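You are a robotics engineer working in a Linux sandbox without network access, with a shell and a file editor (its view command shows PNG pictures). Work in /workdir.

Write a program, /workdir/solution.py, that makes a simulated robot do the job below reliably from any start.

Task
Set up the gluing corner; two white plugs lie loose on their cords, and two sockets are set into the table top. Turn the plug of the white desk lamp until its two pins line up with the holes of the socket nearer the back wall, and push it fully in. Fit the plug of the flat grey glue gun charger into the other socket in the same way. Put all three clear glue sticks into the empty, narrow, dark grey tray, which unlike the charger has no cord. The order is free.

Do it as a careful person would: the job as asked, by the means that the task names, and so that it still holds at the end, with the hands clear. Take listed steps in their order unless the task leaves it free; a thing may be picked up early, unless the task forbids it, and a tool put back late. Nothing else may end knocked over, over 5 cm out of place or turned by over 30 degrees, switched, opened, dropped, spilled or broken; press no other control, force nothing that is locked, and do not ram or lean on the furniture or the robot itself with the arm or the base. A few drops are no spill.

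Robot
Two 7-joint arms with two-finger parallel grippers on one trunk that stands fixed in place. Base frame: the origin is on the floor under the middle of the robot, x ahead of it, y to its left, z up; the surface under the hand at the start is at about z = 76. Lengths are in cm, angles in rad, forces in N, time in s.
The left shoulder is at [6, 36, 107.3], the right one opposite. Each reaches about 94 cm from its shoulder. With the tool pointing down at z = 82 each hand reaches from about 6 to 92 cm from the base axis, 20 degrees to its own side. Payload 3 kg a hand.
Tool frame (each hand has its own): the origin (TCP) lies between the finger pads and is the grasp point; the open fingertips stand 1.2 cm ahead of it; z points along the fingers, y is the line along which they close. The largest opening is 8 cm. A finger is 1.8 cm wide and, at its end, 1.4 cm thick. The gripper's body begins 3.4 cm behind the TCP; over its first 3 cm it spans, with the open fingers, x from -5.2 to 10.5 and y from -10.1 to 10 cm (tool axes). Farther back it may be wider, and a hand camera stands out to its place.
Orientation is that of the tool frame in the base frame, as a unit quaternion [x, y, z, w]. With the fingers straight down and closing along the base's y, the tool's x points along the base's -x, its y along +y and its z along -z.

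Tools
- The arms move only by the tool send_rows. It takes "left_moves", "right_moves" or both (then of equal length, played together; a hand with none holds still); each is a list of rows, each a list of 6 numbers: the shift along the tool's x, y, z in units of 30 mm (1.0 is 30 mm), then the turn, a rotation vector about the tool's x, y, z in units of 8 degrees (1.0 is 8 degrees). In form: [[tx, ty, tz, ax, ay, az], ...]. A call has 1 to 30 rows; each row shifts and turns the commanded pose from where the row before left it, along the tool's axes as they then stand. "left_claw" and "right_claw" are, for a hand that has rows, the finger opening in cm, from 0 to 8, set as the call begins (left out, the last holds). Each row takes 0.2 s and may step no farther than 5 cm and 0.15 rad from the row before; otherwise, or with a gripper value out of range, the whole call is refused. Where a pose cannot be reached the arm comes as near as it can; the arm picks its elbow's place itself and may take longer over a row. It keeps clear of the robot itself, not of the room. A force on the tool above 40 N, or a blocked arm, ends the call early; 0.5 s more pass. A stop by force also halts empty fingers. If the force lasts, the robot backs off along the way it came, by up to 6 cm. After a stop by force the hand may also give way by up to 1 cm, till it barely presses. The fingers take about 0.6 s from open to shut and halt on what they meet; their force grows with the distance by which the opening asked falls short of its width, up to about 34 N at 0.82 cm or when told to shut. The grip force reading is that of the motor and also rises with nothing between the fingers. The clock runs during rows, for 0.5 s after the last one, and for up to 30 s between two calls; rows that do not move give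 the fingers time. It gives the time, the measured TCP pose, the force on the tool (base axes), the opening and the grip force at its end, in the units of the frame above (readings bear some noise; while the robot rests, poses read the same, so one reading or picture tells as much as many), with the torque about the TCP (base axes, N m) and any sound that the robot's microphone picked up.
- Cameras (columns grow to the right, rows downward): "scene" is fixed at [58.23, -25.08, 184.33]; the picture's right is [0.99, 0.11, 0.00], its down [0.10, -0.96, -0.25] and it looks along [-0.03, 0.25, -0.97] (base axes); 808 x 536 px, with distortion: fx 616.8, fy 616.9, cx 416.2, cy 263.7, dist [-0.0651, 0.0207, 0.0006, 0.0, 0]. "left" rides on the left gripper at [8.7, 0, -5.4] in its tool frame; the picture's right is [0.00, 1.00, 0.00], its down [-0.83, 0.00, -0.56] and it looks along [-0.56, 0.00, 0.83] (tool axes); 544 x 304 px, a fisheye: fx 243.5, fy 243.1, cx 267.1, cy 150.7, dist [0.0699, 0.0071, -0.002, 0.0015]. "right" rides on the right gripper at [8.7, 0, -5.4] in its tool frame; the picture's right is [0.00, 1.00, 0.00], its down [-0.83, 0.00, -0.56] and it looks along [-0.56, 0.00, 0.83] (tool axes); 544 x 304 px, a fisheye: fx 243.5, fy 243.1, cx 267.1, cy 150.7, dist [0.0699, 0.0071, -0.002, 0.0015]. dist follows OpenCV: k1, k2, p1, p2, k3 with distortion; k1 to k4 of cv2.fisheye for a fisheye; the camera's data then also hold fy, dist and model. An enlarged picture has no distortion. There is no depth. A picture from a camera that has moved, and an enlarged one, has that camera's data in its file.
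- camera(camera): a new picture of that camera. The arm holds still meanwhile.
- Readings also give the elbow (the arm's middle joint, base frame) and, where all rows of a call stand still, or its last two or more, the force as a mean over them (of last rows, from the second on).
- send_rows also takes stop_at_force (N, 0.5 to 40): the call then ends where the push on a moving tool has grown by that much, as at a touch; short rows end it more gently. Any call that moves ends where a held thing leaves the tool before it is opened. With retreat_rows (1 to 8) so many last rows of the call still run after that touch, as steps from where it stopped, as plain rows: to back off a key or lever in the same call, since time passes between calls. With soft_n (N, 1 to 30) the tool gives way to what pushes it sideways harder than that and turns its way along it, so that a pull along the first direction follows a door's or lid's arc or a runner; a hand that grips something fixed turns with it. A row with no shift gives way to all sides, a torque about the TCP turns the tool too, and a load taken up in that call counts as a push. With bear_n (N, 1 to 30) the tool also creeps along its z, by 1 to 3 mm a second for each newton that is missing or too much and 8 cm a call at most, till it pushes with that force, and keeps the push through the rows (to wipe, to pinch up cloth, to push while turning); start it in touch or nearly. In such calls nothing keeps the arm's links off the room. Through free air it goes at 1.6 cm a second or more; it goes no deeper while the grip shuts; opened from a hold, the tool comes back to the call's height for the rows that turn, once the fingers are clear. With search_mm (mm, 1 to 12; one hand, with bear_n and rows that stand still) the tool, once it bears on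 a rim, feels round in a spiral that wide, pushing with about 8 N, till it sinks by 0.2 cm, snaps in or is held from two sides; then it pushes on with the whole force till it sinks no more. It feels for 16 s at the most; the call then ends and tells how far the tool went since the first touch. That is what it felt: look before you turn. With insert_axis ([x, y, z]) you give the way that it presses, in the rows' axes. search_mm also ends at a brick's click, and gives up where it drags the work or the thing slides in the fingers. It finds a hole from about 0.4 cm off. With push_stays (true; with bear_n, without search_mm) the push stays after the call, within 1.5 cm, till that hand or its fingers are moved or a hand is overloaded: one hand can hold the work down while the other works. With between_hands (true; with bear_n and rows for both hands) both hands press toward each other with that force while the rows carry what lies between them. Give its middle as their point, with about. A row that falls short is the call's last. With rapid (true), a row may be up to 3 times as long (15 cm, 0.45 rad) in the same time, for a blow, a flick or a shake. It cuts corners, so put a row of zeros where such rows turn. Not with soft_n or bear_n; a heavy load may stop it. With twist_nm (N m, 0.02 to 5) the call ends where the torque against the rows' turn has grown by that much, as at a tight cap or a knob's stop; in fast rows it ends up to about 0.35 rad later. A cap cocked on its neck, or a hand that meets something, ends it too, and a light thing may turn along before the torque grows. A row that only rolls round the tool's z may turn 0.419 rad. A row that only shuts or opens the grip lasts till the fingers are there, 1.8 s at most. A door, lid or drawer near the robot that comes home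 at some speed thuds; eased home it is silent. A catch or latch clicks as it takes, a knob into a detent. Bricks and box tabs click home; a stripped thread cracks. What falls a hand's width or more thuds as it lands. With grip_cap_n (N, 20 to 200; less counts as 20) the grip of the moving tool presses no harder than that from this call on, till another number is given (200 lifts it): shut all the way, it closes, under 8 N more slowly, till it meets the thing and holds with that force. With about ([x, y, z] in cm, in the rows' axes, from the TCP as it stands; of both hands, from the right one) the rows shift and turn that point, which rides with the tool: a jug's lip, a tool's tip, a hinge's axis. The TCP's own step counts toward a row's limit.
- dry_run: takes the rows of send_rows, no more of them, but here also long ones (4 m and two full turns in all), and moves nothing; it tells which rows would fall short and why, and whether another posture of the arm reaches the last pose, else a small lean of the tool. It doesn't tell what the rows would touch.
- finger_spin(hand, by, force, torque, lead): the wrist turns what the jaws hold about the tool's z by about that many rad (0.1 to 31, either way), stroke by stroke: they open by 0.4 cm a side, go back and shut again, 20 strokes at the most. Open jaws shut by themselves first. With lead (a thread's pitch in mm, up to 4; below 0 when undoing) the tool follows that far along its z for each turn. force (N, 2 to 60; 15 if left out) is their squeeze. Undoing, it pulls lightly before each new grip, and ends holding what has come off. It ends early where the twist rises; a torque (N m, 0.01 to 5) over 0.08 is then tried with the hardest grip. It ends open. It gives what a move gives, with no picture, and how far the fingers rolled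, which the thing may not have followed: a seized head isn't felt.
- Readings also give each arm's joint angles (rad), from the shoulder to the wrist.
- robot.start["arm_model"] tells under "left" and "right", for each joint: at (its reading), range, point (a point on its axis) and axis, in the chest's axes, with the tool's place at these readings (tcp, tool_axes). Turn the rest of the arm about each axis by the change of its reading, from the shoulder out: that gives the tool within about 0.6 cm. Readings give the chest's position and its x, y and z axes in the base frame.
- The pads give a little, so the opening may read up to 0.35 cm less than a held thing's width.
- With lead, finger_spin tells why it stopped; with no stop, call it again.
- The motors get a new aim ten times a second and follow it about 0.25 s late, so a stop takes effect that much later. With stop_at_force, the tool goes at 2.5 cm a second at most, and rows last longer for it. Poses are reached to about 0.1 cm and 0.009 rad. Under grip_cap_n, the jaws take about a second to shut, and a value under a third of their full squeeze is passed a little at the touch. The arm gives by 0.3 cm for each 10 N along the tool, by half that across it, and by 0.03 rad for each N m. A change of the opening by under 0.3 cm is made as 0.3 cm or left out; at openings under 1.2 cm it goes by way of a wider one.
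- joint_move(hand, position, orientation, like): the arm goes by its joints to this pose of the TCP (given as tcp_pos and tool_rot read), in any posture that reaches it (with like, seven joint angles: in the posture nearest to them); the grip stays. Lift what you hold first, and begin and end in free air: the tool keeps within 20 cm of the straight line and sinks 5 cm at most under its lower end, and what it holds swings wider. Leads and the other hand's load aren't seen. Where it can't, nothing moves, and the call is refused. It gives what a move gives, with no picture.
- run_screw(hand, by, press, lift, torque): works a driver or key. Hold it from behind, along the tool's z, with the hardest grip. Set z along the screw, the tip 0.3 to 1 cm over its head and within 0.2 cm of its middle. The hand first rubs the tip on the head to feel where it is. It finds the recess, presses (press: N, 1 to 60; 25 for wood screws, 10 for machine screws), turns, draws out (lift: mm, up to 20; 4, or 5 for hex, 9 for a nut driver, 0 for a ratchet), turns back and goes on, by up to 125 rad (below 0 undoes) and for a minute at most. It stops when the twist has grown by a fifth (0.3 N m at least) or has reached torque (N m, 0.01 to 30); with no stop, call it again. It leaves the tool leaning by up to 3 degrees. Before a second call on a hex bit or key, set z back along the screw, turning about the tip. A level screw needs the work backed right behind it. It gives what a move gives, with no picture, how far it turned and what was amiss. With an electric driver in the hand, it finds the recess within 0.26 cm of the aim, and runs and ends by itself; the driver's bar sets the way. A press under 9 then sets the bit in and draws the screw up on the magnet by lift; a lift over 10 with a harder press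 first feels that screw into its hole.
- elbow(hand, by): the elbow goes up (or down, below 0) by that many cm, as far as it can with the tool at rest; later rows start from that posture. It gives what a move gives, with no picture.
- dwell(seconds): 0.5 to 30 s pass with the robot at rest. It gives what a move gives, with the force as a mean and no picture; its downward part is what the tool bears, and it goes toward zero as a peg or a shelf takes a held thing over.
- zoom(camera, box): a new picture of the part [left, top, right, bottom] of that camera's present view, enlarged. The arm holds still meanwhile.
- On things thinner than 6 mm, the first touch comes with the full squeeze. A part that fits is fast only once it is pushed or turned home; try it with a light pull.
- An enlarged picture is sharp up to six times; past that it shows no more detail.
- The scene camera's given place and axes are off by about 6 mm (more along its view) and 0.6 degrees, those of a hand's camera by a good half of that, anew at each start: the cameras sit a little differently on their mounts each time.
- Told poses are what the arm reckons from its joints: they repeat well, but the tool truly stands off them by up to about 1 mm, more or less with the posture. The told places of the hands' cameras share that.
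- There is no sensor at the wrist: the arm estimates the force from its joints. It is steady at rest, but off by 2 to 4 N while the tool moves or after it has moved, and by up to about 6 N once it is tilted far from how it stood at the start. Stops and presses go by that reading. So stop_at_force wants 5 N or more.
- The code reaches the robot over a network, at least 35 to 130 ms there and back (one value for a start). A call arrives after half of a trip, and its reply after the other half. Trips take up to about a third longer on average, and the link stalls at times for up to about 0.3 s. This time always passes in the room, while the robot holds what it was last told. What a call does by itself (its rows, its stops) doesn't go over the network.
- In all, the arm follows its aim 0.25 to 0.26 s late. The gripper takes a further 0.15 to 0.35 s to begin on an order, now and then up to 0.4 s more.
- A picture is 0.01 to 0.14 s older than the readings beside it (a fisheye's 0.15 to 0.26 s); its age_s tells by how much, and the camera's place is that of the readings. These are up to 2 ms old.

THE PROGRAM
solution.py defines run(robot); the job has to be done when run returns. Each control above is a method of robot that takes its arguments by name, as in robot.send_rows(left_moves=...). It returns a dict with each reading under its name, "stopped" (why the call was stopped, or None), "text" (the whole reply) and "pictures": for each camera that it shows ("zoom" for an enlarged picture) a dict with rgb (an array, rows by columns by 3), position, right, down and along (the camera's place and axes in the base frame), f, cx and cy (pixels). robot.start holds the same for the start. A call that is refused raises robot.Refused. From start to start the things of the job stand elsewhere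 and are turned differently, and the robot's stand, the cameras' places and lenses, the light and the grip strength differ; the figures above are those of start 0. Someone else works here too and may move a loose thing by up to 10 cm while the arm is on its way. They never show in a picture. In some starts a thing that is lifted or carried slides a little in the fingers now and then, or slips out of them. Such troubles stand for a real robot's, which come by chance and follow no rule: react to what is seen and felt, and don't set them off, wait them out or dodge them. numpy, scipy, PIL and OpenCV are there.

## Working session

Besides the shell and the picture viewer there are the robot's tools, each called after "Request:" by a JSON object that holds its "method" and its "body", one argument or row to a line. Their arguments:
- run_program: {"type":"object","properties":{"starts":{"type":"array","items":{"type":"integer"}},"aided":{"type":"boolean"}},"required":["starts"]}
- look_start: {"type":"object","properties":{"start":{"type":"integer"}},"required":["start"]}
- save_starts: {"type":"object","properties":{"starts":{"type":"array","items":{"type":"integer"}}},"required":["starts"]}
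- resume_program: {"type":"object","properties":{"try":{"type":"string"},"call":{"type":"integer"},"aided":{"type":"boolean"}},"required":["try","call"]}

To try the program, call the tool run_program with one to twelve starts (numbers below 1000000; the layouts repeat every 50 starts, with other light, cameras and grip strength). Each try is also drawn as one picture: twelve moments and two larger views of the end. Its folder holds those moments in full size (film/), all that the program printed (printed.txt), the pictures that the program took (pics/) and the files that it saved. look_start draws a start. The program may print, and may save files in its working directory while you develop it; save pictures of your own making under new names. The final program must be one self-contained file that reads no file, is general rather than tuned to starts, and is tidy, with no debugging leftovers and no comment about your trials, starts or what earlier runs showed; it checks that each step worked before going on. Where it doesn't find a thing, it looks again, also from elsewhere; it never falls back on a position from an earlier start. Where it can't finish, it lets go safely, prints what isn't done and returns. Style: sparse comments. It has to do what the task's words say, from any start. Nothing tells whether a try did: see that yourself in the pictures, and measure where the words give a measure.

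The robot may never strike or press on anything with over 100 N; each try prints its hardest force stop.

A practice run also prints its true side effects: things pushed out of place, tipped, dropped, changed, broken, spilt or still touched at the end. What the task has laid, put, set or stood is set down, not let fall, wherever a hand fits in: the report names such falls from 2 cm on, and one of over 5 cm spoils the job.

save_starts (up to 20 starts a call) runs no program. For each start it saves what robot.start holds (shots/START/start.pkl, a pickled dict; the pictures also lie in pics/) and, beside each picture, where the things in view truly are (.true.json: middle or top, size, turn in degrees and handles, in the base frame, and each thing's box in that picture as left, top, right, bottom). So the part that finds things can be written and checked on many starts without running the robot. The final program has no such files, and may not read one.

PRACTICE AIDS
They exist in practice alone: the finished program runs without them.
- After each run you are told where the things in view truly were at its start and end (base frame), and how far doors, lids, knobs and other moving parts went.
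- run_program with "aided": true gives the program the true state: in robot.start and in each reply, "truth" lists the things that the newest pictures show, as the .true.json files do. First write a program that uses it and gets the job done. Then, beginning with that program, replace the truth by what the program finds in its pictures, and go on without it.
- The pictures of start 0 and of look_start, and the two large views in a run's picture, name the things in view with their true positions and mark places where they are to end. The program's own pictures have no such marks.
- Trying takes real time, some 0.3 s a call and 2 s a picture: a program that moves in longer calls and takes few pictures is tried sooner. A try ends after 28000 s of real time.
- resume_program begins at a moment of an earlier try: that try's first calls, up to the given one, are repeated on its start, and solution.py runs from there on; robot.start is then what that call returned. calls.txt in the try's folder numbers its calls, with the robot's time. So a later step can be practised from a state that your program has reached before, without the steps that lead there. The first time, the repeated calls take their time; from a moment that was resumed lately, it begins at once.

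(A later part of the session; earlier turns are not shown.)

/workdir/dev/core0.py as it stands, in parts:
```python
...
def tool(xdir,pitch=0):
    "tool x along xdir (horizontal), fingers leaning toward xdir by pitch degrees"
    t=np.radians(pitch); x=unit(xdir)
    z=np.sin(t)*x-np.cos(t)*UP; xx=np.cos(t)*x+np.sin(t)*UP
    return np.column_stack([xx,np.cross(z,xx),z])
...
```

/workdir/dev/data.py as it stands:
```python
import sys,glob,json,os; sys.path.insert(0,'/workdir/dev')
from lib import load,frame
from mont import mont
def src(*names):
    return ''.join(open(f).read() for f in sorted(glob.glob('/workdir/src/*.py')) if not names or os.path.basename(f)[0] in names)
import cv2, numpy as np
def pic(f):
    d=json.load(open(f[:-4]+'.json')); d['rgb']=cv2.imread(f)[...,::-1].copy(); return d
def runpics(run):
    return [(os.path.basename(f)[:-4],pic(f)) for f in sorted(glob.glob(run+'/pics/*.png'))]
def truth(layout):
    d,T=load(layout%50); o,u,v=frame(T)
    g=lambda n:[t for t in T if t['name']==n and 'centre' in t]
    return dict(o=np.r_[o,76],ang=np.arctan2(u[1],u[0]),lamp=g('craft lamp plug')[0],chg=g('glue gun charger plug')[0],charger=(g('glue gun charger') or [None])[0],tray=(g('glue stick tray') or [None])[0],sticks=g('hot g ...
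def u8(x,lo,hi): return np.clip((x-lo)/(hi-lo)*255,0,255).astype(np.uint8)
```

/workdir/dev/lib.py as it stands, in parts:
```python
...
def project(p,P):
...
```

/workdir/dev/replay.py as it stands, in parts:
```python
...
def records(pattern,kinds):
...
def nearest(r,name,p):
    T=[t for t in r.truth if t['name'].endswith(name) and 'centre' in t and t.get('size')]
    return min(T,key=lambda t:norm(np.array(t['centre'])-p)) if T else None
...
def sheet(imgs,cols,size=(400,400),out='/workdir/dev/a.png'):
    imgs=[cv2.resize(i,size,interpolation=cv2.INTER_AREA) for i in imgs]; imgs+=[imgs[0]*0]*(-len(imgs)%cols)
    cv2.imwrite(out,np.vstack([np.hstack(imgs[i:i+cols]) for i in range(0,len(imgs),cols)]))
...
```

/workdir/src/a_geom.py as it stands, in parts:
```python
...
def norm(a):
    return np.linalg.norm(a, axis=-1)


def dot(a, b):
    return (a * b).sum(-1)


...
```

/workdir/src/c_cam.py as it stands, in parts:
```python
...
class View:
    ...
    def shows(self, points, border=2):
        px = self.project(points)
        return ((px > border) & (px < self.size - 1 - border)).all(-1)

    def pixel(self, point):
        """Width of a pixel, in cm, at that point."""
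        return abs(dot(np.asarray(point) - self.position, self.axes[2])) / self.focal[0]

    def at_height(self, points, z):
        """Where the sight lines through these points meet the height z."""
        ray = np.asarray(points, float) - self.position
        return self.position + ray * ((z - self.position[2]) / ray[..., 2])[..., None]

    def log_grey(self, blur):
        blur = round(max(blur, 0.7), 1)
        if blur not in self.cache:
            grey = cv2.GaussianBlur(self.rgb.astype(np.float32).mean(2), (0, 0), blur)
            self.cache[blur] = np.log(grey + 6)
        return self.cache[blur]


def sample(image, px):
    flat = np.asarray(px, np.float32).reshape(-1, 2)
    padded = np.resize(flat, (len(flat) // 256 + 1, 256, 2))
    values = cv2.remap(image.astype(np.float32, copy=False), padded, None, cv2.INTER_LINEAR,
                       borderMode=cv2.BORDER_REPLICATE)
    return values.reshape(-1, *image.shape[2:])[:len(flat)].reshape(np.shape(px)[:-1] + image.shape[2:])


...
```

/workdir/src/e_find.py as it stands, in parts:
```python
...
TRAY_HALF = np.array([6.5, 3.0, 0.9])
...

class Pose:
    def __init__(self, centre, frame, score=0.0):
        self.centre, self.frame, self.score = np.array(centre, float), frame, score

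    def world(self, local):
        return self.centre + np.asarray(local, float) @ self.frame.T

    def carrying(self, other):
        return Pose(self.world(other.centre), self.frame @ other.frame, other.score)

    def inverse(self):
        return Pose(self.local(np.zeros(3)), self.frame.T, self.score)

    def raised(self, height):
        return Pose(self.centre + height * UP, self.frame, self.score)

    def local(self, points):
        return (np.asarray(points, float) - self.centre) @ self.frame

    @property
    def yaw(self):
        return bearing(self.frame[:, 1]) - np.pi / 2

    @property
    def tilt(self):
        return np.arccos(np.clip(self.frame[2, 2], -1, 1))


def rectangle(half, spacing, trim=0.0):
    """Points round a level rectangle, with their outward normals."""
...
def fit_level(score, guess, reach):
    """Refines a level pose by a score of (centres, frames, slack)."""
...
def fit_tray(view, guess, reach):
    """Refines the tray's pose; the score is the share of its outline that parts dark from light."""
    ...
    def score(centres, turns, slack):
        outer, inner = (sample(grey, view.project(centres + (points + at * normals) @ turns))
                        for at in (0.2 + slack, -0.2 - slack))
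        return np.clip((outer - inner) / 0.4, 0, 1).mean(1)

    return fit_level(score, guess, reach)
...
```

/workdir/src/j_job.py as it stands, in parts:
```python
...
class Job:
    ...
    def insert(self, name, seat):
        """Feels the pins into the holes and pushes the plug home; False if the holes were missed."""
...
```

```bash
cd /workdir/dev && cat > t_tr.py <<'E'
from replay import *
imgs=[]
for spec in sys.argv[1:]:
    run,n=spec.split(':')
    for r in records(run,['tray']):
        if r.n==int(n):
            t=fit_tray(r.view,r.tray,(4,2)); img=r.view.rgb[...,::-1].copy()
            for pose,c in ((r.tray,(0,255,0)),(t,(0,0,255))):
                pts=rectangle(TRAY_HALF,0.5)[0]+[0,0,0.9]
                for p in r.view.project(pose.world(pts)): cv2.circle(img,(int(p[0]),int(p[1])),1,c,-1)
            imgs.append(img)
sheet(imgs,2,(760,425))
E
python3 t_tr.py '*636:28' '*636:157' '*636:187' '*636:212'
```

```text
(no output)
```

View /workdir/dev/a.png

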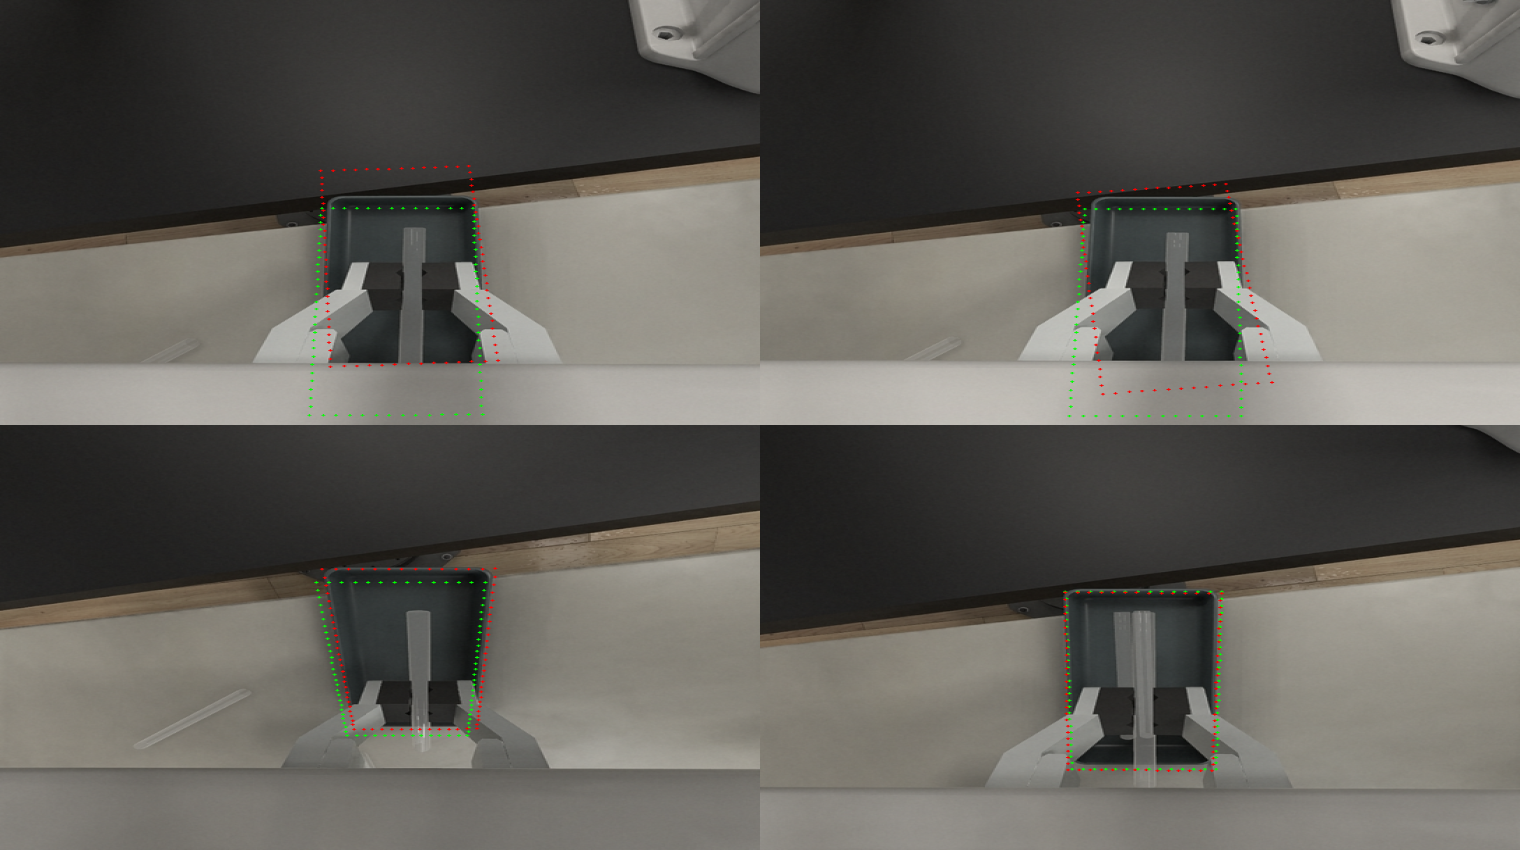

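```bash
cd /workdir && cat src/c_cam.py; grep -n "fit_tray" src/*.py; cd dev; cat > t_tr2.py <<'E'
from replay import *
for r in records('*636',['tray']):
    g=r.view.log_grey(1.0); col=g[:,40:100].mean(1); d=np.abs(np.diff(col)); k=200+d[200:].argmax()
    ray=r.view.at_height(r.view.position+r.view.rays(np.array([[r.view.size[0]/2,k]]))[0],76) if hasattr(r.view,'rays') else None
    e=r.tool.local(r.view.position); w=r.tool.local(ray)-e
    print(r.n,k,r.view.size,e+w*(-3.4-e[2])/w[2], e+w*(0-e[2])/w[2])
E
python3 t_tr2.py
```

```text
# ---------------------------------------------------------------- pictures

class View:
    """One picture with its camera."""

    def __init__(self, data):
        self.rgb = data.get("rgb")
        self.position = np.array(data["position"], float)
        axes = np.array([data["right"], data["down"], data["along"]], float)
        self.axes = Rotation.from_matrix(axes).as_matrix()
        self.focal = np.array([data["f"], data.get("fy", data["f"])])
        self.centre = np.array([data["cx"], data["cy"]])
        self.model, self.dist = data.get("model"), data.get("dist")
        self.size = np.array(self.rgb.shape[1::-1])
        self.cache = {}

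    def corrected(self, shift, turn):
        """Applies a mounting error, given in the camera's own axes."""
        view = copy.copy(self)
        view.position, view.axes = self.position + shift @ self.axes, rot(-turn) @ self.axes
        return view

    def project(self, points):
        x, y, z = np.moveaxis((np.asarray(points, float) - self.position) @ self.axes.T, -1, 0)
        k = self.dist
        if self.model == "fisheye":
            r = np.maximum(np.hypot(x, y), 1e-9)
            t = np.arctan2(r, z)
            scale = t * (1 + k[0] * t ** 2 + k[1] * t ** 4 + k[2] * t ** 6 + k[3] * t ** 8) / r
            a, b = x * scale, y * scale
        else:
            z = np.maximum(z, 1e-3)
            a, b = x / z, y / z
            if self.model == "radial":
                r2 = np.minimum(a * a + b * b, 2.5)
                gain = 1 + k[0] * r2 + k[1] * r2 ** 2 + k[4] * r2 ** 3
                a, b = (a * gain + 2 * k[2] * a * b + k[3] * (r2 + 2 * a * a),
                        b * gain + k[2] * (r2 + 2 * b * b) + 2 * k[3] * a * b)
        return np.stack([a, b], -1) * self.focal + self.centre

    def shows(self, points, border=2):
        px = self.project(points)
        return ((px > border) & (px < self.size - 1 - border)).all(-1)

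    def pixel(self, point):
        """Width of a pixel, in cm, at that point."""
        return abs(dot(np.asarray(point) - self.position, self.axes[2])) / self.focal[0]

    def at_height(self, points, z):
        """Where the sight lines through these points meet the height z."""
        ray = np.asarray(points, float) - self.position
        return self.position + ray * ((z - self.position[2]) / ray[..., 2])[..., None]

    def log_grey(self, blur):
        blur = round(max(blur, 0.7), 1)
        if blur not in self.cache:
            grey = cv2.GaussianBlur(self.rgb.astype(np.float32).mean(2), (0, 0), blur)
            self.cache[blur] = np.log(grey + 6)
        return self.cache[blur]


def sample(image, px):
    flat = np.asarray(px, np.float32).reshape(-1, 2)
    padded = np.resize(flat, (len(flat) // 256 + 1, 256, 2))
    values = cv2.remap(image.astype(np.float32, copy=False), padded, None, cv2.INTER_LINEAR,
                       borderMode=cv2.BORDER_REPLICATE)
    return values.reshape(-1, *image.shape[2:])[:len(flat)].reshape(np.shape(px)[:-1] + image.shape[2:])


class TopView:
    """Pictures redrawn as seen from straight above, on the level plane through origin."""

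    def __init__(self, views, origin, angle, x_range, y_range, step):
        self.origin, self.step, self.angle = np.asarray(origin, float), step, angle
        self.axes = yawed(angle).T[:2]
        self.corner = np.array([x_range[0], y_range[0]])
        self.eye = views[0].position
        xs, ys = np.arange(*x_range, step), np.arange(*y_range, step)
        points = self.origin + xs[None, :, None] * self.axes[0] + ys[:, None, None] * self.axes[1]
        total = np.zeros(points.shape, np.float32)
        weight = np.zeros(points.shape[:2], np.float32)
        for view in views:
            px = view.project(points).astype(np.float32)
            inset = np.minimum(px, view.size - 1 - px).min(-1)
            if inset.max() <= 1:
                continue
            pixel = view.pixel(points[inset > 1].mean(0))
            rgb = view.rgb.astype(np.float32)
            if step > 1.3 * pixel:
                rgb = cv2.GaussianBlur(rgb, (0, 0), 0.45 * step / pixel)
            part = cv2.remap(rgb, px[..., 0], px[..., 1], cv2.INTER_LINEAR)
            share = (np.clip((inset - 1) / 25, 0, 1) / pixel ** 4).astype(np.float32)
            total += part * share[..., None]
            weight += share
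        self.seen = weight > 0
        self.rgb = total / np.maximum(weight, 1e-9)[..., None]
        self.rgb[~self.seen] = np.median(self.rgb[self.seen], axis=0) if self.seen.any() else 1
        self.grey = np.log(self.rgb.mean(2) + 6)
        self.blue = np.log((self.rgb[..., 1:].mean(2) + 6) / (self.rgb[..., 0] + 6))

    def world(self, px):
        return self.origin + (np.asarray(px, float) * self.step + self.corner) @ self.axes

    def pixels(self, points):
        """Where points show in this view, their height above its plane allowed for."""
        ray = np.asarray(points, float) - self.eye
        on_plane = self.eye + ray * ((self.origin[2] - self.eye[2]) / ray[..., 2])[..., None]
        return ((on_plane - self.origin) @ self.axes.T - self.corner) / self.step

    def blurred(self, cm, image=None):
        return cv2.GaussianBlur(self.grey if image is None else image, (0, 0), cm / self.step)

    def grid(self):
        rows, columns = np.indices(self.grey.shape)
        return self.world(np.stack([columns, rows], -1))



src/e_find.py:187:def fit_tray(view, guess, reach):
src/i_scene.py:143:            trays.append(fit_tray(view, box, (1, 1)))
src/j_job.py:639:        tray = fit_tray(view, scene.tray, (4, 2))
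28 299 [544 544] [nan nan nan] [nan nan nan]
131 299 [544 544] [nan nan nan] [nan nan nan]
157 297 [544 544] [nan nan nan] [nan nan nan]
187 438 [544 544] [nan nan nan] [nan nan nan]
199 255 [544 544] [nan nan nan] [nan nan nan]
212 252 [544 544] [nan nan nan] [nan nan nan]
```

```bash
cd /workdir/dev; cat > t_tr2.py <<'E'
from replay import *
for r in records('*636',['tray']):
    k={28:362,157:361,187:769-425,212:787-425}.get(r.n)
    if not k: continue
    k=k*544/425; v=r.view
    w=np.r_[(np.array([272,k])-v.centre)/v.focal,1]@v.axes@r.tool.frame
    e=r.tool.local(r.view.position)
    print(r.n,k,e,e+w*(-3.4-e[2])/w[2], e+w*(0-e[2])/w[2])
E
python3 t_tr2.py; cat ../src/g_robot.py
```

```text
28 463.36 [ 8.71  0.24 -5.72] [ 1.4  -0.44 -3.4 ] [-9.32 -1.44  0.  ]
157 462.08 [ 8.73  0.23 -5.7 ] [ 1.41 -0.52 -3.4 ] [-9.41 -1.61  0.  ]
187 440.32 [ 8.72  0.22 -5.74] [ 1.21 -0.71 -3.4 ] [-9.7  -2.06  0.  ]
212 463.36 [ 8.71  0.27 -5.71] [ 1.41  0.09 -3.4 ] [-9.35 -0.17  0.  ]
# ---------------------------------------------------------------- the robot

class Setback(Exception):
    """A step did not work out; the scene has to be looked at again."""

    weight = 1.0


class Slip(Setback):
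    weight = 0.3


def waypoint(centre, frame):
    """A tool pose as six numbers: place, lean and azimuth."""
    swing, azimuth = swing_twist(frame)
    return np.concatenate([centre, swing[..., :2], azimuth[..., None]], -1)


def waypoint_frame(point):
    return from_swing_twist(point[..., 3:] * [1, 1, 0], point[..., 5])


def near_turn(point, other):
    """The same waypoint, its azimuth counted within half a turn of another's."""
    return np.r_[point[:5], other[5] + wrap(point[5] - other[5])]


def step_count(a, b, shift, turn):
    return int(np.ceil(max(norm((b - a)[..., :3]).max() / shift, norm((b - a)[..., 3:]).max() / turn)))


class Rig:
    """Passes calls on to the robot and keeps its latest readings."""

    def __init__(self, robot):
        self.robot, self.state = robot, dict(robot.start)
        self.arms = [Arm(self, "right"), Arm(self, "left")]
        self.overhead = Camera(self, "scene")

    def call(self, name, **arguments):
        try:
            reply = getattr(self.robot, name)(**arguments)
        except self.robot.Refused as refusal:
            raise Setback(f"{name} was refused: {refusal}")
        if "clock" in reply:
            self.state = {key: value for key, value in self.state.items() if "mean" not in key}
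            self.state.update(reply)
        note_call(name, arguments, reply)  # dbg
        return reply


class Camera:
    """Takes pictures and corrects them for the way the camera really sits."""

    def __init__(self, rig, name):
        self.rig, self.name = rig, name
        self.shift, self.turn = np.zeros(3), np.zeros(3)
        self.wide = View(rig.state["pictures"][name])

    def present(self):
        return self.wide.corrected(self.shift, self.turn)

    def picture(self):
        self.wide = View(self.rig.call("camera", camera=self.name)["pictures"][self.name])
        return self.present()

    def enlarge(self, low, high):
        size = self.wide.size
        extent = np.minimum(high - low, size)
        low = np.clip(low, 0, size - extent)
        box = [int(value) for value in (*low, *(low + extent))]
        reply = self.rig.call("zoom", camera=self.name, box=box)
        return View(reply["pictures"]["zoom"]).corrected(self.shift, self.turn)

    def zoom(self, point, radius):
        view = self.present()
        middle = view.project(point)
        if not view.shows(point, -20):
            raise Setback(f"the {self.name} camera does not see the place")
        half = max(radius / norm(point - view.position) * view.focal[0] * 1.1, 45)
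        half = half * np.array([1.5 if self.name == "scene" else 1, 1])
        return self.enlarge(middle - half, middle + half)

    def tiles(self, points, detail):
        """A plain picture, and enlarged ones that cover these points with pixels of about that size."""
        view = self.picture()
        px = view.project(points[view.shows(points, 0)])
        if not len(px):
            return [view]
        side = min(1, detail / view.pixel(points.mean(0))) * view.size
        low, high = px.min(0) - 4, px.max(0) + 4
        counts = np.ceil((high - low) / side).astype(int)
        side = (high - low) / counts
        corners = [low + side * at for at in np.ndindex(*counts)]
        return [view] + [self.enlarge(corner - 5, corner + side + 5) for corner in corners
                         if ((px > corner) & (px < corner + side)).all(1).any()]


class HandCamera(Camera):
    def __init__(self, arm):
        super().__init__(arm.rig, arm.name)
        self.arm, self.calibrated = arm, False
        self.place, self.axes = arm.pose.local(self.wide.position), self.wide.axes @ arm.pose.frame

    def present(self):
        tool = self.arm.pose
        self.wide.position, self.wide.axes = tool.world(self.place), self.axes @ tool.frame.T
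        return super().present()

    def calibrate(self):
        """Finds the camera's mounting error from the edges of the finger pads."""
        if self.calibrated:
            return
        tool, gap = self.arm.pose, self.arm.gap
        view = self.zoom(tool.centre, gap / 2 + 1.8)
        edge_map = EdgeMap(view, tool.centre, gap / 2 + 2.3)
        ends = np.concatenate([(PAD_EDGES + [0, gap / 2, 0]) * [1, side, 1] for side in (-1, 1)])
        share = np.linspace(0.1, 0.9, 6)[:, None, None]
        points = tool.world(ends[:, 0] + share * (ends[:, 1] - ends[:, 0])).reshape(-1, 3)
        tangents = np.tile(unit(ends[:, 1] - ends[:, 0]) @ tool.frame.T, (6, 1))

        def score(x, slack):
            shift, turn = x[:, None, :3] @ view.axes, rot(x[:, 3:] @ view.axes)
            seen_at = (points - view.position - shift) @ turn + view.position
            doubt = norm(x[:, :3] / 0.35) ** 2 + norm(x[:, 3:] / 0.005) ** 2
            return edge_map.support(seen_at, tangents, slack).mean(1) - 0.002 * doubt

        x = np.zeros((5, 6))
        for slack, spread in ((0.2, 0.3), (0.08, 0.1), (0, 0.04)):
            x, values = climb(lambda x: score(x, slack), x, [spread] * 3 + [0.003] * 3, 9, 100)
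        note("calibrate", self.name, x[0, :3], np.degrees(x[0, 3:]), values[0])  # dbg
        if values[0] > 0.4:
            self.shift, self.turn, self.calibrated = x[0, :3], x[0, 3:], True


class Arm:
    def __init__(self, rig, name):
        self.rig, self.name = rig, name
        self.side = 1 if name == "left" else -1
        self.chain = Chain(rig.state["arm_model"][name], np.array(rig.state["chest position"]))
        self.camera = HandCamera(self)
        self.first = {"position": self.reading("tcp_pos").tolist(), "orientation": self.reading("tool_rot").tolist(),
                      "like": self.joints.tolist()}

    def reading(self, key):
        return np.array(self.rig.state[f"{self.name}_{key}"], float)

    @property
    def pose(self):
        return Pose(self.reading("tcp_pos"), Rotation.from_quat(self.reading("tool_rot")).as_matrix())

    @property
    def point(self):
        return waypoint(self.pose.centre, self.pose.frame)

    @property
    def joints(self):
        return self.reading("joint angles")

    @property
    def gap(self):
        return float(self.reading("finger_gap"))

    @property
    def force(self):
        return self.reading("mean force" if f"{self.name}_mean force" in self.rig.state else "ft_force")

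    def send(self, rows, claw=None, **options):
        options[f"{self.name}_moves"] = np.asarray(rows, float).tolist()
        if claw is not None:
            options[f"{self.name}_claw"] = float(claw)
        return self.rig.call("send_rows", **options)

    def grip(self, claw):
        self.send(np.zeros((1, 6)), claw)

    def follow(self, path, claw=None, pace=1.0, **options):
        """Moves through waypoints, the first of which is the present pose; True if it got to the end."""
        points = [path[0]]
        for a, b in zip(path[:-1], path[1:]):
            if norm(b - a) > 1e-4:
                points += list(np.linspace(a, b, step_count(a, b, 4 * pace, 0.13 * pace) + 1)[1:])
        points = np.array(points + points[-1:] * (len(points) == 1))
        while len(points) > 1:
            frames = waypoint_frame(points[:31])
            rows = np.concatenate([turned(inv(frames[:-1]), np.diff(points[:31, :3], axis=0)) / 3,
                                   np.degrees(rotvec(inv(frames[:-1]) @ frames[1:])) / 8], 1)
            reply = self.send(rows, claw, **options)
            if reply["stopped"]:
                return False
            short = re.search(r"out of reach.*?row (\d+)", reply["text"])
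            points = points[max(int(short[1]), 1) if short else len(rows):].copy()
            if short:
                points[0] = near_turn(self.point, points[0])
                if step_count(points[0], points[min(1, len(points) - 1)], 4.9, 0.145) > 1:
                    return False
        return True

    def go(self, centre, frame=None, claw=None, pace=1.0, **options):
        """A short, straight move."""
        goal = waypoint(np.asarray(centre, float), self.pose.frame if frame is None else frame)
        return self.follow([self.point, near_turn(goal, self.point)], claw, pace, **options)

    def unwind(self):
        """Goes back to the arm's first posture, by its joints once the hand is near there."""
        path = np.tile(self.point, (4, 1))
        path[1:, 2], path[2:, :2], path[3, 2] = max(path[0, 2], TRANSIT_Z + 3), self.first["position"][:2], 104
        if not self.follow(path, 8.0, 0.5) and "force" in str(self.rig.state["stopped"]):
            raise Setback("the hand is caught on something")
        self.rig.call("joint_move", hand=self.name, **self.first)

    def nudge(self, shift, **options):
        """Shifts the commanded pose, which under load is not the measured one, and rests there."""
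        count = int(norm(shift) / 0.3) + 1
        row = np.r_[shift @ self.pose.frame / 3 / count, 0, 0, 0]
        return self.send([row] * count + [np.zeros(6)] * 2, **options)
```

```bash
cd /workdir/dev; cat > t_tr3.py <<'E'
from replay import *
from multiprocessing import Pool
def fit2(view, guess, reach, neutral, prior):
    points, normals = rectangle(TRAY_HALF, 0.4, 0.6)
    walls_in_sight = dot(guess.local(view.position) - points, normals) > 0
    points[:, 2] = np.where(walls_in_sight, -1, 1) * TRAY_HALF[2]
    grey = view.log_grey(0.06 / view.pixel(guess.centre))
    def score(centres, turns, slack):
        outer, inner = (centres + (points + at * normals) @ turns for at in (0.2 + slack, -0.2 - slack))
        step = np.clip((sample(grey, view.project(outer)) - sample(grey, view.project(inner))) / 0.4, 0, 1)
        return np.where(view.shows(outer), step, neutral).mean(1) - prior * np.minimum(norm(centres[:, 0] - guess.centre),2)
    return fit_level(score, guess, reach)
def one(run):
    out=[]
    for r in records(os.path.basename(run),['tray']):
        t=nearest(r,'tray',r.tray.centre)
        if not t: continue
        fits=[r.tray,fit_tray(r.view,r.tray,(4,2))]
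        r.view.size=np.minimum(r.view.size,[9999,r.view.project(r.tool.world([1.6,0,-3.4]))[1]])
        fits+=[fit2(r.view,r.tray,(4,2),*p) for p in ((0.3,0),(0.3,0.02),(0.5,0.02),(0.3,0.04))]
        out.append([r.start,r.n]+[x for f in fits for x in (norm((f.centre-t['centre'])[:2]),f.score)])
    return out
if __name__=='__main__':
    runs=[r for p in sys.argv[1:] for r in sorted(glob.glob('/workdir/runs/'+p))]
    A=np.array(sum(Pool(2).map(one,runs),[]))
    print(len(A)); print(np.percentile(A[:,2::2],[50,90,97,100],axis=0)); print(np.percentile(A[:,3::2],[0,3,10,50],axis=0))
    print(A[(A[:,4::2].max(1)>0.8)|(A[:,5::2].min(1)<0.5)])
E
time OMP_NUM_THREADS=1 python3 t_tr3.py '05[345]_*'
```

```text
111
[[0.42 0.14 0.13 0.13 0.13 0.14]
 [0.77 0.3  0.29 0.29 0.29 0.27]
 [0.91 0.47 0.36 0.36 0.36 0.31]
 [1.17 2.14 0.44 0.5  0.5  0.45]]
[[0.65 0.49 0.58 0.58 0.59 0.56]
 [0.69 0.63 0.63 0.6  0.63 0.59]
 [0.74 0.69 0.69 0.68 0.68 0.67]
 [0.83 0.78 0.77 0.76 0.76 0.75]]
[[636.    28.     0.85   1.66   2.09   0.53   0.34   0.58   0.3    0.58   0.3    0.63   0.31   0.57]
 [636.   131.     0.84   1.66   2.14   0.51   0.3    0.59   0.29   0.58   0.29   0.63   0.31   0.56]
 [636.   157.     0.84   1.66   0.72   0.49   0.25   0.59   0.22   0.58   0.22   0.63   0.23   0.56]]
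real	0m23.196s
user	0m35.616s
sys	0m6.277s
```

```bash
cd /workdir && python3 - <<'E'
import sys; sys.path.insert(0,'dev'); from ed import *
sub(E,"""        outer, inner = (sample(grey, view.project(centres + (points + at * normals) @ turns))
                        for at in (0.2 + slack, -0.2 - slack))
        return np.clip((outer - inner) / 0.4, 0, 1).mean(1)
""","""        outer, inner = (centres + (points + at * normals) @ turns for at in (0.2 + slack, -0.2 - slack))
        contrast = sample(grey, view.project(outer)) - sample(grey, view.project(inner))
        return np.where(view.shows(outer), np.clip(contrast / 0.4, 0, 1), 0.35).mean(1)
""")
sub(J,"""        tray = fit_tray(view, scene.tray, (4, 2))
""","""        view.size[1] = min(view.size[1], view.project(arm.pose.world(PALM_EDGE))[1])
        tray = fit_tray(view, scene.tray, (4, 2))
""")
sub(E,"""

class Pose:""","""# The hand's body hides from its camera what lies behind this edge.
PALM_EDGE = np.array([1.6, 0, -3.4])


class Pose:""")
E
sed -n 8,20p src/e_find.py; cat src/i_scene.py
```

```text
CHARGER_HALF = np.array([5.9, 3.3, 1.05])
CHARGER_RIMS = [((5.9, 3.3), -1.0), ((5.9, 3.3), 0.1), ((4.9, 2.85), 1.05), ((4.55, 2.5), 1.05)]
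STICK_HALF, STICK_RADIUS = 5.0, 0.35
# Edges of a finger's black pad, y counted from its gripping face.
PAD_EDGES = np.array([[[0.88, 0.1, 0.93], [0.88, 0.93, 0.93]], [[0.88, 0.93, 0.73], [0.88, 0.93, -0.58]],
                      [[-0.88, 0.1, -0.58], [-0.88, 0.8, -0.58]], [[0.88, 0.8, -0.58], [-0.88, 0.8, -0.58]]])
# The hand's body hides from its camera what lies behind this edge.
PALM_EDGE = np.array([1.6, 0, -3.4])


class Pose:
    def __init__(self, centre, frame, score=0.0):
        self.centre, self.frame, self.score = np.array(centre, float), frame, score
# ---------------------------------------------------------------- the scene

PLUGS = ("lamp", "charger")
OTHER = dict(zip(PLUGS, PLUGS[::-1]))
CABINET_Z = TABLE_Z + 12


class Survey(list):
    """Pictures from one camera, to which a closer one is added where they show a place badly."""

    def __init__(self, camera, views):
        super().__init__(views)
        self.camera = camera

    def showing(self, point, radius, detail=0.1):
        def margin(view):
            px = view.project(point)
            return min(np.minimum(px, view.size - px).min() * view.pixel(point), radius)
        view = max(self, key=lambda view: margin(view) - 20 * view.pixel(point))
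        if margin(view) < min(radius, margin(self[0]) - 1) or view.pixel(point) > detail:
            if margin(self[0]) > 0 and self.camera:
                view = self.camera.zoom(point, radius)
                self.append(view)
        return view


def flat_gap(pose, half, points):
    """Level distance of points from a thing's footprint."""
    return box_distance(((points - pose.centre) @ yawed(pose.yaw))[..., :2], half[:2])


Ending = collections.namedtuple("Ending", "seat cost start turn via")


def apart(thing, others):
    return all(norm((thing.centre - other.centre)[:2]) > 2.5 for other in others)


def lead(name, device, view):
    """Where a cord is seen to leave its device, and which way."""
    outlet = device.world(OUTLET[name])
    return view.at_height(outlet, CORD_Z), outlet - device.centre


def snag(seat, lines):
    """The cost of cords that run close by a seated plug or under it, the more the farther forward."""
    x, y, _ = np.moveaxis(seat.local(lines), -1, 0)
    forward = np.minimum(y, 5 - y) + 2.3 - 4 * np.maximum(np.abs(x) - PLUG_HALF[0], 0)
    return 20 * np.clip(1 - flat_gap(seat, PLUG_HALF, lines).min(1) / 2, 0, 1) ** 2 + 3 * forward.max(1, initial=0)


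def best_of(things, least):
    return max((thing for thing in things if thing.score > least), key=lambda thing: thing.score, default=None)


class Scene:
    """What is known of the table: its frame lies at the far socket, x toward the wall."""

    def __init__(self, table):
        self.place(table)
        self.tray = None
        self.devices, self.plugs, self.cords, self.sticks = {}, {}, {}, []
        self.homes, self.mirages, self.jams = {}, [], []
        self.unlit, self.told_apart = None, False

    def place(self, table):
        self.table = table
        self.sockets = {"lamp": table, "charger": Pose(table.world([-SOCKET_SPACING, 0, 0]), table.frame)}

    def seated(self, name):
        return name in self.homes and self.plugs.get(name) is self.homes[name]

    def moved(self, name, plug):
        """Notes where a hand left a plug; the light charger follows its cord and has to be found anew."""
        self.plugs[name] = self.homes.get(name, plug)
        if name == "charger":
            self.devices.pop(name, None)

    def area(self):
        """Points spread over the part of the table where the work lies."""
        u, v = np.meshgrid(np.arange(-76, 9, 2.0), np.arange(-12, 63, 2.0))
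        return self.table.world(np.stack([u, v, 0 * u], -1)[(u < -24) | (v < 35)])

    def on_table(self, points, margin):
        u, v, _ = np.moveaxis(self.table.local(points), -1, 0)
        return (u > -72 - margin) & (u < 7.5 + margin) & (v > -8 - margin) & ((u < -22) | (v < 35))

    def outlet(self, name):
        return self.devices[name].world(OUTLET[name]) if name in self.devices else None

    def charger_gap(self, points):
        return flat_gap(self.devices["charger"], CHARGER_HALF, points).min() if "charger" in self.devices else np.inf

    def cord_gap(self, name, points, stages=1):
        """Level distance of points from a cord and its plug, taken at so many stages of the way to the socket."""
        if name not in self.plugs:
            return np.full(points.shape[:-1], np.inf)
        line = np.concatenate([np.linspace(self.plugs[name].centre, self.sockets[name].centre, stages), self.cords[name]])
        return cKDTree(line[:, :2]).query(points[..., :2])[0]

    def tangled(self, name):
        return self.cord_gap(OTHER[name], np.array([self.plugs[name].centre, *self.cords[name]])).min() < 1

    def blocks(self, *without):
        table = self.table
        blocks = [Block(table, (8.5, -100, -5), (30, 100, 100)),
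                  Block(table, (-37, -100, -50), (10, -14.5, 12)),
                  Block(table, (-9, -50, 0), (9, -19, 40)),
                  Block(table, (-16, 37, -1), (8, 75, 13)),
                  Block(table, (-59.4, 59, -1), (-53.7, 72, 12.2)),
                  Block(table, (-58.4, 55.6, 6.5), (-54.7, 60, 12.2), 1.5)]
        blocks += [Block(socket, (-4.2, -4.2, -1), (4.2, 4.2, 0)) for socket in self.sockets.values()]
        if "lamp" in self.devices:
            lamp = self.devices["lamp"]
            blocks += [Block(lamp, (-8, -8, 0), (8, 8, 3.0), 8), Block(lamp, (-1.6, -1.6, 0), (1.6, 1.6, 42), 1.6),
                       Block(lamp, (-3, -32, 33), (12, 3, 45))]
        if "charger" in self.devices and "charger" not in without:
            blocks.append(Block(self.devices["charger"], -CHARGER_HALF, CHARGER_HALF + [0, 0, 0.3]))
        if self.tray and "tray" not in without:
            blocks.append(Block(self.tray, -TRAY_HALF, TRAY_HALF))
        return blocks + [Block(plug, (-1.8, -2.8, -3), PLUG_HALF, 0.5) for name, plug in self.plugs.items()
                         if name + " plug" not in without]

    def floor(self, points):
        """The height of what a plug would stand on at these places."""
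        plates = np.min([flat_gap(socket, PLATE_HALF, points) for socket in self.sockets.values()], 0)
        return np.where(plates < 0, PLATE_Z, TABLE_Z)

    def doubt(self, thing):
        """How often a closer look has shown nothing at this thing's place."""
        return sum(norm((thing.centre - place)[:2]) < 2.5 for place in self.mirages)

    def vacant(self, blocks, point, radius):
        point = np.r_[point[:2], TABLE_Z + 0.5]
        return self.on_table(point, -radius) and min(block.distance(point) for block in blocks) > radius

    def read_boxes(self, views):
        """Finds the tray and the charger; one that is hidden now keeps its last place."""
        top = table_view(views, self.table, TABLE_Z + 1, 0.2)
        trays, chargers = [], []
        for box in box_candidates(top, self.on_table(top.grid(), 2))[:4]:
            view = views.showing(box.centre, 8)
            trays.append(fit_tray(view, box, (1, 1)))
            chargers.append(fit_charger(view, box))
            trays[-1].score += box.score + 0.5 * box.dark - 1.5 * max(chargers[-1].score - 0.4, 0)
            chargers[-1].score += box.score
        note("boxes", [t.score for t in trays], [c.score for c in chargers])  # dbg
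        self.tray = best_of(trays, 1.3) or self.tray
        charger = best_of([box for box in chargers if not self.tray or norm(box.centre - self.tray.centre) > 6], 0.95)
        if charger:
            self.devices["charger"] = charger

    def read_lamp(self, views):
        lamps = []
        for floor, across in ((TABLE_Z, (-14, 45)), (CABINET_Z, (-45, -10))):
            lamps += lamp_candidates(table_view(views, self.table, floor + 2, 0.2, (-50, 9), across))
        note("lamps", [(self.table.local(l.centre).round(1).tolist(), round(np.degrees(bearing(self.table.frame.T @ l.frame[:, 0]))), l.score) for l in lamps])  # dbg
        lamp, known = best_of(lamps, 0.62), self.devices.get("lamp")
        if lamp and not (known and norm(lamp.centre - known.centre) < 0.5):
            self.devices["lamp"] = lamp

    def glow(self, view):
        """How much brighter the table has become under the lamp's head; not a number if that is out of sight."""
        u, v = np.meshgrid(np.arange(-70, 8, 2.0), np.arange(-8, 90, 2.0))
        points = self.table.world(np.stack([u, v, 0 * u], -1))
        points = points[view.shows(points)]
        share = (1 + (norm(points - self.devices["lamp"].world([5, -25, 0])) / 35) ** 2) ** -2
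        change = sample(view.log_grey(2) - self.unlit.log_grey(2), view.project(points))
        near, far = share >= np.percentile(share, 88), share <= np.median(share)
        expected, seen = (np.median(values[near]) - np.median(values[far]) for values in (share, change))
        return seen / expected if expected > 0.08 else np.nan

    def read_light(self, view):
        """The lamp shines once its plug is in a socket, which shows whether the first plug was rightly named."""
        self.unlit = self.unlit or view
        if len(self.homes) != 1 or self.told_apart or "lamp" not in self.devices:
            return
        glow, self.told_apart = self.glow(view), True
        note("glow", glow)  # dbg
        loose = "lamp" not in self.plugs or norm((self.plugs["lamp"].centre - self.table.centre)[:2]) > 2
        if glow < 0.08 if "lamp" in self.homes else glow > 0.25 and loose:
            note("SETBACK swapped")  # dbg
            self.plugs = {OTHER[name]: plug for name, plug in self.plugs.items()}
            self.homes.clear()

    def plugs_in(self, views):
        """What looks like a plug in these pictures; a seated one is given its seat's pose."""
        for name, socket in self.sockets.items():
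            if name in self.homes and views[0].shows(socket.centre, 20):
                if fit_plugged(views.showing(socket.centre, 5), socket).score < 0.22:
                    del self.homes[name]
        found = list(self.homes.values())
        found += [plug for plug in self.plugs.values() if plug not in found and not views[0].shows(plug.centre)]
        top, fits = table_view(views, self.table, TABLE_Z + 3.3, 0.12, (-62, 9), (-14, 38)), []
        guesses = plug_candidates(top, self.on_table(top.grid(), 3))
        for guess in guesses + [Pose(plug.centre, plug.frame, 0.55) for plug in self.plugs.values()]:
            if apart(guess, found + [plug for plug in fits if plug.score > 0.75]):
                plug = fit_plug(views.showing(guess.centre, 4), guess.centre, 0.8, self)
                if plug.score > 0.25:
                    fits.append(Pose(plug.centre, plug.frame, plug.score + 0.5 * guess.score - 0.15 * self.doubt(plug)))
        for plug in sorted(fits, key=lambda plug: -plug.score):
            if apart(plug, found) and (len(found) < 2 or plug.score > found[1].score - 0.15):
                found.append(plug)
        return found

    def tracer(self, views, plugs, taken=()):
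        """A function that follows cords through these pictures, shunning the points that another cord has taken."""
        top = table_view(views, self.table, CORD_Z, 0.08, (-66, 9), (-14, 40))
        grid, maps = top.grid(), cord_maps(top)
        covered = ~(self.on_table(grid, -0.5) & top.seen)
        if "charger" in self.devices:
            covered |= flat_gap(self.devices["charger"], CHARGER_HALF, grid) < 0.4
        for plug in plugs:
            covered |= flat_gap(plug, PLUG_HALF, views[0].at_height(grid, plug.centre[2])) < 0.6
        if len(taken):
            maps[:, cKDTree(taken).query(grid, distance_upper_bound=1)[0] < 0.4] *= 0.2
        return functools.partial(trace_cord, top, maps, covered)

    def caught_strand(self, name, plug, views):
        """The part of a cord that comes out from under its own plug."""
        rim, ways = rectangle(PLUG_HALF + 0.5, 0.3)
        front = rim[:, 1] > -PLUG_HALF[1]
        steps = self.tracer(views, [plug])(plug.world(rim[front]), ways[front] @ plug.frame.T, 15)
        return cord_to(steps, self.outlet(name), 8, 15)[1]

    def cord_path(self, name, steps, view):
        outlet, length = self.outlet(name), CORD_LENGTH[name]
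        if outlet is None:
            return -10.0, np.zeros((0, 3))
        return cord_to(steps, view.at_height(outlet, CORD_Z), length - 1.5, length)

    def read_plugs(self, views):
        """Finds the plugs and tells them apart by following their cords."""
        found = self.plugs_in(views)
        trace = self.tracer(views, found)
        if "charger" in self.devices:
            ways = [self.devices["charger"].carrying(Pose([0, 0, 0], yawed(turn))) for turn in (0, np.pi)]
            front, back = (trace(*lead("charger", way, views[0]), 4)[-1][2].max() for way in ways)
            self.devices["charger"] = ways[int(back > front + 1.5)]
        options = {name: [(-21.0, None, None)] for name in PLUGS}
        for plug in found:
            steps = trace(plug.world(SLEEVE_END), -plug.frame[:, 1], 25)
            for name in PLUGS:
                score, path = self.cord_path(name, steps, views[0])
                score = max(score, -15) + 35 * (min(plug.score, 0.9) - 0.82) - 5 * max(self.drag(name, plug) - 5, 0)
                if plug is self.homes.get(name):
                    score = 100.0
                elif name in self.plugs:
                    strayed = norm((plug.centre - self.plugs[name].centre)[:2])
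                    score += (20 if self.told_apart else 5) * max(1 - strayed / 10, 0) / (1 + self.doubt(plug))
                options[name].append((score, plug, path))
        note("plugs", [(self.table.local(p.centre)[:2].round().tolist(), round(p.score, 2), round(a[0], 1), round(b[0], 1), len(a[2]) / 2, len(b[2]) / 2) for p, a, b in zip(found, options["lamp"][1:], options["charger"][1:])])  # dbg
        pair = max((pair for pair in itertools.product(*options.values())
                    if pair[0][1] is None or pair[0][1] is not pair[1][1]), key=lambda pair: pair[0][0] + pair[1][0])
        self.plugs, self.cords = {}, {}
        for (_, plug, path), name in sorted(zip(pair, PLUGS), key=lambda choice: -choice[0][0]):
            if plug and self.cords:
                steps = self.tracer(views, found, *self.cords.values())(plug.world(SLEEVE_END), -plug.frame[:, 1], 25)
                _, path = self.cord_path(name, steps, views[0])
            if plug:
                self.plugs[name], self.cords[name] = plug, path

    def cord(self, name):
        """The model of a plug's cord; where its device is unknown, the cord is taken to run straight."""
        plug = self.plugs[name]
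        device = self.devices.get(name) or Pose(plug.world([0, -CORD_LENGTH[name] - 8, 0]), plug.frame @ yawed(np.pi / 2))
        return Cord(name, plug, self.cords[name], device, FRICTION[name] + 0.05 * self.tangled(name))

    def upset(self, name, cord, trail):
        """The cost of where a cord drags or pushes its device on these ways."""
        joints = cord.joints(trail)
        device = joints[:, :, -1]
        moved = norm(device - device[0]).max(0)
        if name not in self.devices or name == "lamp":
            return (name in self.devices) * 3 * np.maximum(moved - 0.5, 0)
        discs = device[:, :, None] + (joints[:, :, -2] - device)[:, :, None] * np.array([[-0.45], [0], [0.45]])
        sink = lambda gaps, room: np.maximum(room - gaps.min(-1), 0)
        cost = 0.12 * moved
        for block in self.blocks(name, name + " plug"):
            depth = sink(block.distance(discs), CHARGER_HALF[1])
            cost += 2.5 * (depth.max(0) - depth[0])
        inset = self.table.local(device)[..., 1] + 8
        cost += 1.2 * np.maximum(min(inset[0, 0], 11) - inset.min(0), 0) + 20 * (inset.min(0) < 4)
        wanted = [(self.sockets[name].centre, 2.5)]
        if not self.seated("lamp") and "lamp" in self.plugs:
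            swept = sink(norm((joints[:, :, -8:-1] - self.plugs["lamp"].centre)[..., :2]), 4.5)
            cost += 4 * (swept.max(0) - swept[0])
            wanted += [(self.sockets["lamp"].centre, 2.5), (self.plugs["lamp"].centre, 1.0)]
            wanted += [(point, 0.15) for point in self.cords["lamp"][::6]]
        return cost + sum(weight * sink(norm((discs[-1] - place)[..., :2]), 8) for place, weight in wanted)

    def clutter(self, name, cord, trail, seat):
        """The cost of where a cord comes to lie on these ways to a seat."""
        joints, other = cord.joints(trail[-1]), OTHER[name]
        line = np.concatenate(np.linspace(joints[:, 2:-2], joints[:, 3:-1], 3, endpoint=False), 1)
        costs = 1.5 * cord.strain(trail[-1]) + snag(seat, line) + 8 * np.maximum(np.abs(cord.winding(trail)) - 2.8, 0)
        for jammed, device in self.jams:
            if norm(jammed.world(SLEEVE_END) - seat.world(SLEEVE_END)) < 3:
                costs += 25 * np.clip(1.2 - norm((joints[:, -1] - device)[:, :2]) / 15, 0.2, 1)
        if self.seated(other):
            return costs + 15 * (self.tangled(name) and seat.local(self.sockets[other].centre)[1] > 0)
        costs += 3 * np.clip(1 - flat_gap(self.sockets[other], PLUG_HALF, line).min(1) / 2, 0, 1) ** 2
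        return costs + 15 * np.clip(1 - self.cord_gap(other, line, 20).min(1) / 4, 0, 1)

    def hops(self, name, cord, trail):
        """The extra height that takes the charger's cord over the lamp's plug, where it has to pass that."""
        if name == "lamp" or "lamp" not in self.plugs:
            return np.zeros(trail.shape[1])
        gaps = norm((cord.joints(trail) - self.plugs["lamp"].centre)[..., :2]).min(2)
        return 7.5 * self.tangled(name) * (gaps.min(0) < np.minimum(gaps[0] - 1, 2))

    def endings(self, name, shoulder):
        """The ways to seat a plug, straight or by a detour, rated by where its cord and its device come to lie."""
        plug, socket, cord = self.plugs[name], self.sockets[name], self.cord(name)
        blocks, endings = self.blocks(name + " plug", "charger"), []
        places = [socket.world(far * heading(k * np.pi / 6)) for far in (7, 13, 19, 25) for k in range(12)]
        places = [place for place in places if self.vacant(blocks, place, 3.5) and norm((place - shoulder)[:2]) < 81]
        places.insert(0, (plug.centre + socket.centre) / 2)
        vias = [(x, y, ahead) for ahead in (0, -1, 1, -2, 2) for x, y, _ in places]
        vias = np.array(vias if name == "charger" else vias[:1])
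        globals()["DEBUG"] = cord, [], []  # dbg
        for quarter in (np.pi / 2, -np.pi / 2):
            for way in goals_at(plug, Pose(socket.world(SEATED), socket.frame @ yawed(quarter))):
                legs = vias - [*plug.centre[:2], -way.turn / 2], [*socket.centre[:2], way.turn / 2] - vias
                trail = cord.carry(*legs)
                swing = np.ptp(np.broadcast_arrays(0, legs[0][:, 2], way.turn), axis=0)
                detour = sum(norm(leg[:, :2]) for leg in legs) - norm(sum(legs)[:, :2])
                costs = self.upset(name, cord, trail) + self.clutter(name, cord, trail, way) + np.abs(vias[:, 2])
                costs += 0.05 * swing ** 2 + 6 * np.maximum(swing - 3.5, 0) + 0.1 * detour + 2 * (detour > 0.01)
                courses = np.c_[np.r_[[DIRECT[:3]], vias[1:]], self.hops(name, cord, trail)]
                DEBUG[1].append(trail), DEBUG[2].append(costs)  # dbg
                note("ending", round(np.degrees(way.turn)), costs[0], costs.min(), self.table.local(vias[costs.argmin()])[:2], courses[costs.argmin(), 2:]) if costs.min() < 40 else 0  # dbg
                endings += [Ending(Pose(way.centre, way.frame, 1.0), costs[k], plug, way.turn, courses[k])
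                            for k in {0, costs[:len(places)].argmin(), costs.argmin()}]
        least = min(ending.cost for ending in endings)
        return [ending._replace(cost=ending.cost - least) for ending in endings if ending.cost < least + 35]

    def drag(self, name, plug):
        """How far the cord would have to drag its device for the plug to stand at this pose."""
        outlet = self.outlet(name)
        return 0.0 if outlet is None else max(norm(plug.world([0, -5.3, 0]) - outlet) + 2.5 - CORD_LENGTH[name], 0)

    def bare(self, points):
        """Where nothing known lies on the table."""
        free = self.on_table(points, 1.0)
        things = [(self.tray, TRAY_HALF), (self.devices.get("charger"), CHARGER_HALF)]
        things += [(plug, PLUG_HALF + 1) for plug in self.plugs.values()]
        things += [(socket, PLATE_HALF) for socket in self.sockets.values()]
        for thing, half in things:
            if thing:
                free &= flat_gap(thing, half, points) > 0.7
        if "lamp" in self.devices:
            free &= norm((points - self.devices["lamp"].centre)[..., :2]) > 9.5
        cords = np.concatenate([np.zeros((1, 3)), *self.cords.values()])
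        return free & (cKDTree(cords[:, :2]).query(points[..., :2], distance_upper_bound=2)[0] > 1.2)

    def sticks_in(self, top, views, count, known=()):
        """Likely sticks lying in a top view, the surest first."""
        sticks = []
        for guess in (*known, *stick_candidates(top, self.bare(top.grid()), np.radians(np.arange(0, 180, 2.5)), count)):
            stick = fit_stick(views.showing(guess.centre, 7), guess)
            line = stick.world(np.outer(np.arange(-4, 5), [1, 0, 0]))
            stick.score *= min(guess.score / 0.55, 1) * min(self.bare(line).mean() + 0.35, 1) * 0.7 ** self.doubt(stick)
            if any(box and flat_gap(box, TRAY_HALF, line).max() < 2.4 for box in (self.tray, self.devices.get("charger"))):
                stick.score *= 0.5
            sticks.append(stick)
        note("sticks", [(self.table.local(s.centre)[:2].round(1).tolist(), round(float(s.score), 2)) for s in sticks])  # dbg
        return sorted((stick for stick in sticks if stick.score > 0.45), key=lambda stick: -stick.score)

    def read_sticks(self, views, least):
        top = table_view(views, self.table, TABLE_Z + STICK_RADIUS, 0.1, (-76, -24), (-12, 64))
        self.sticks = [stick for stick in self.sticks_in(top, views, 8) if stick.score > least]
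```

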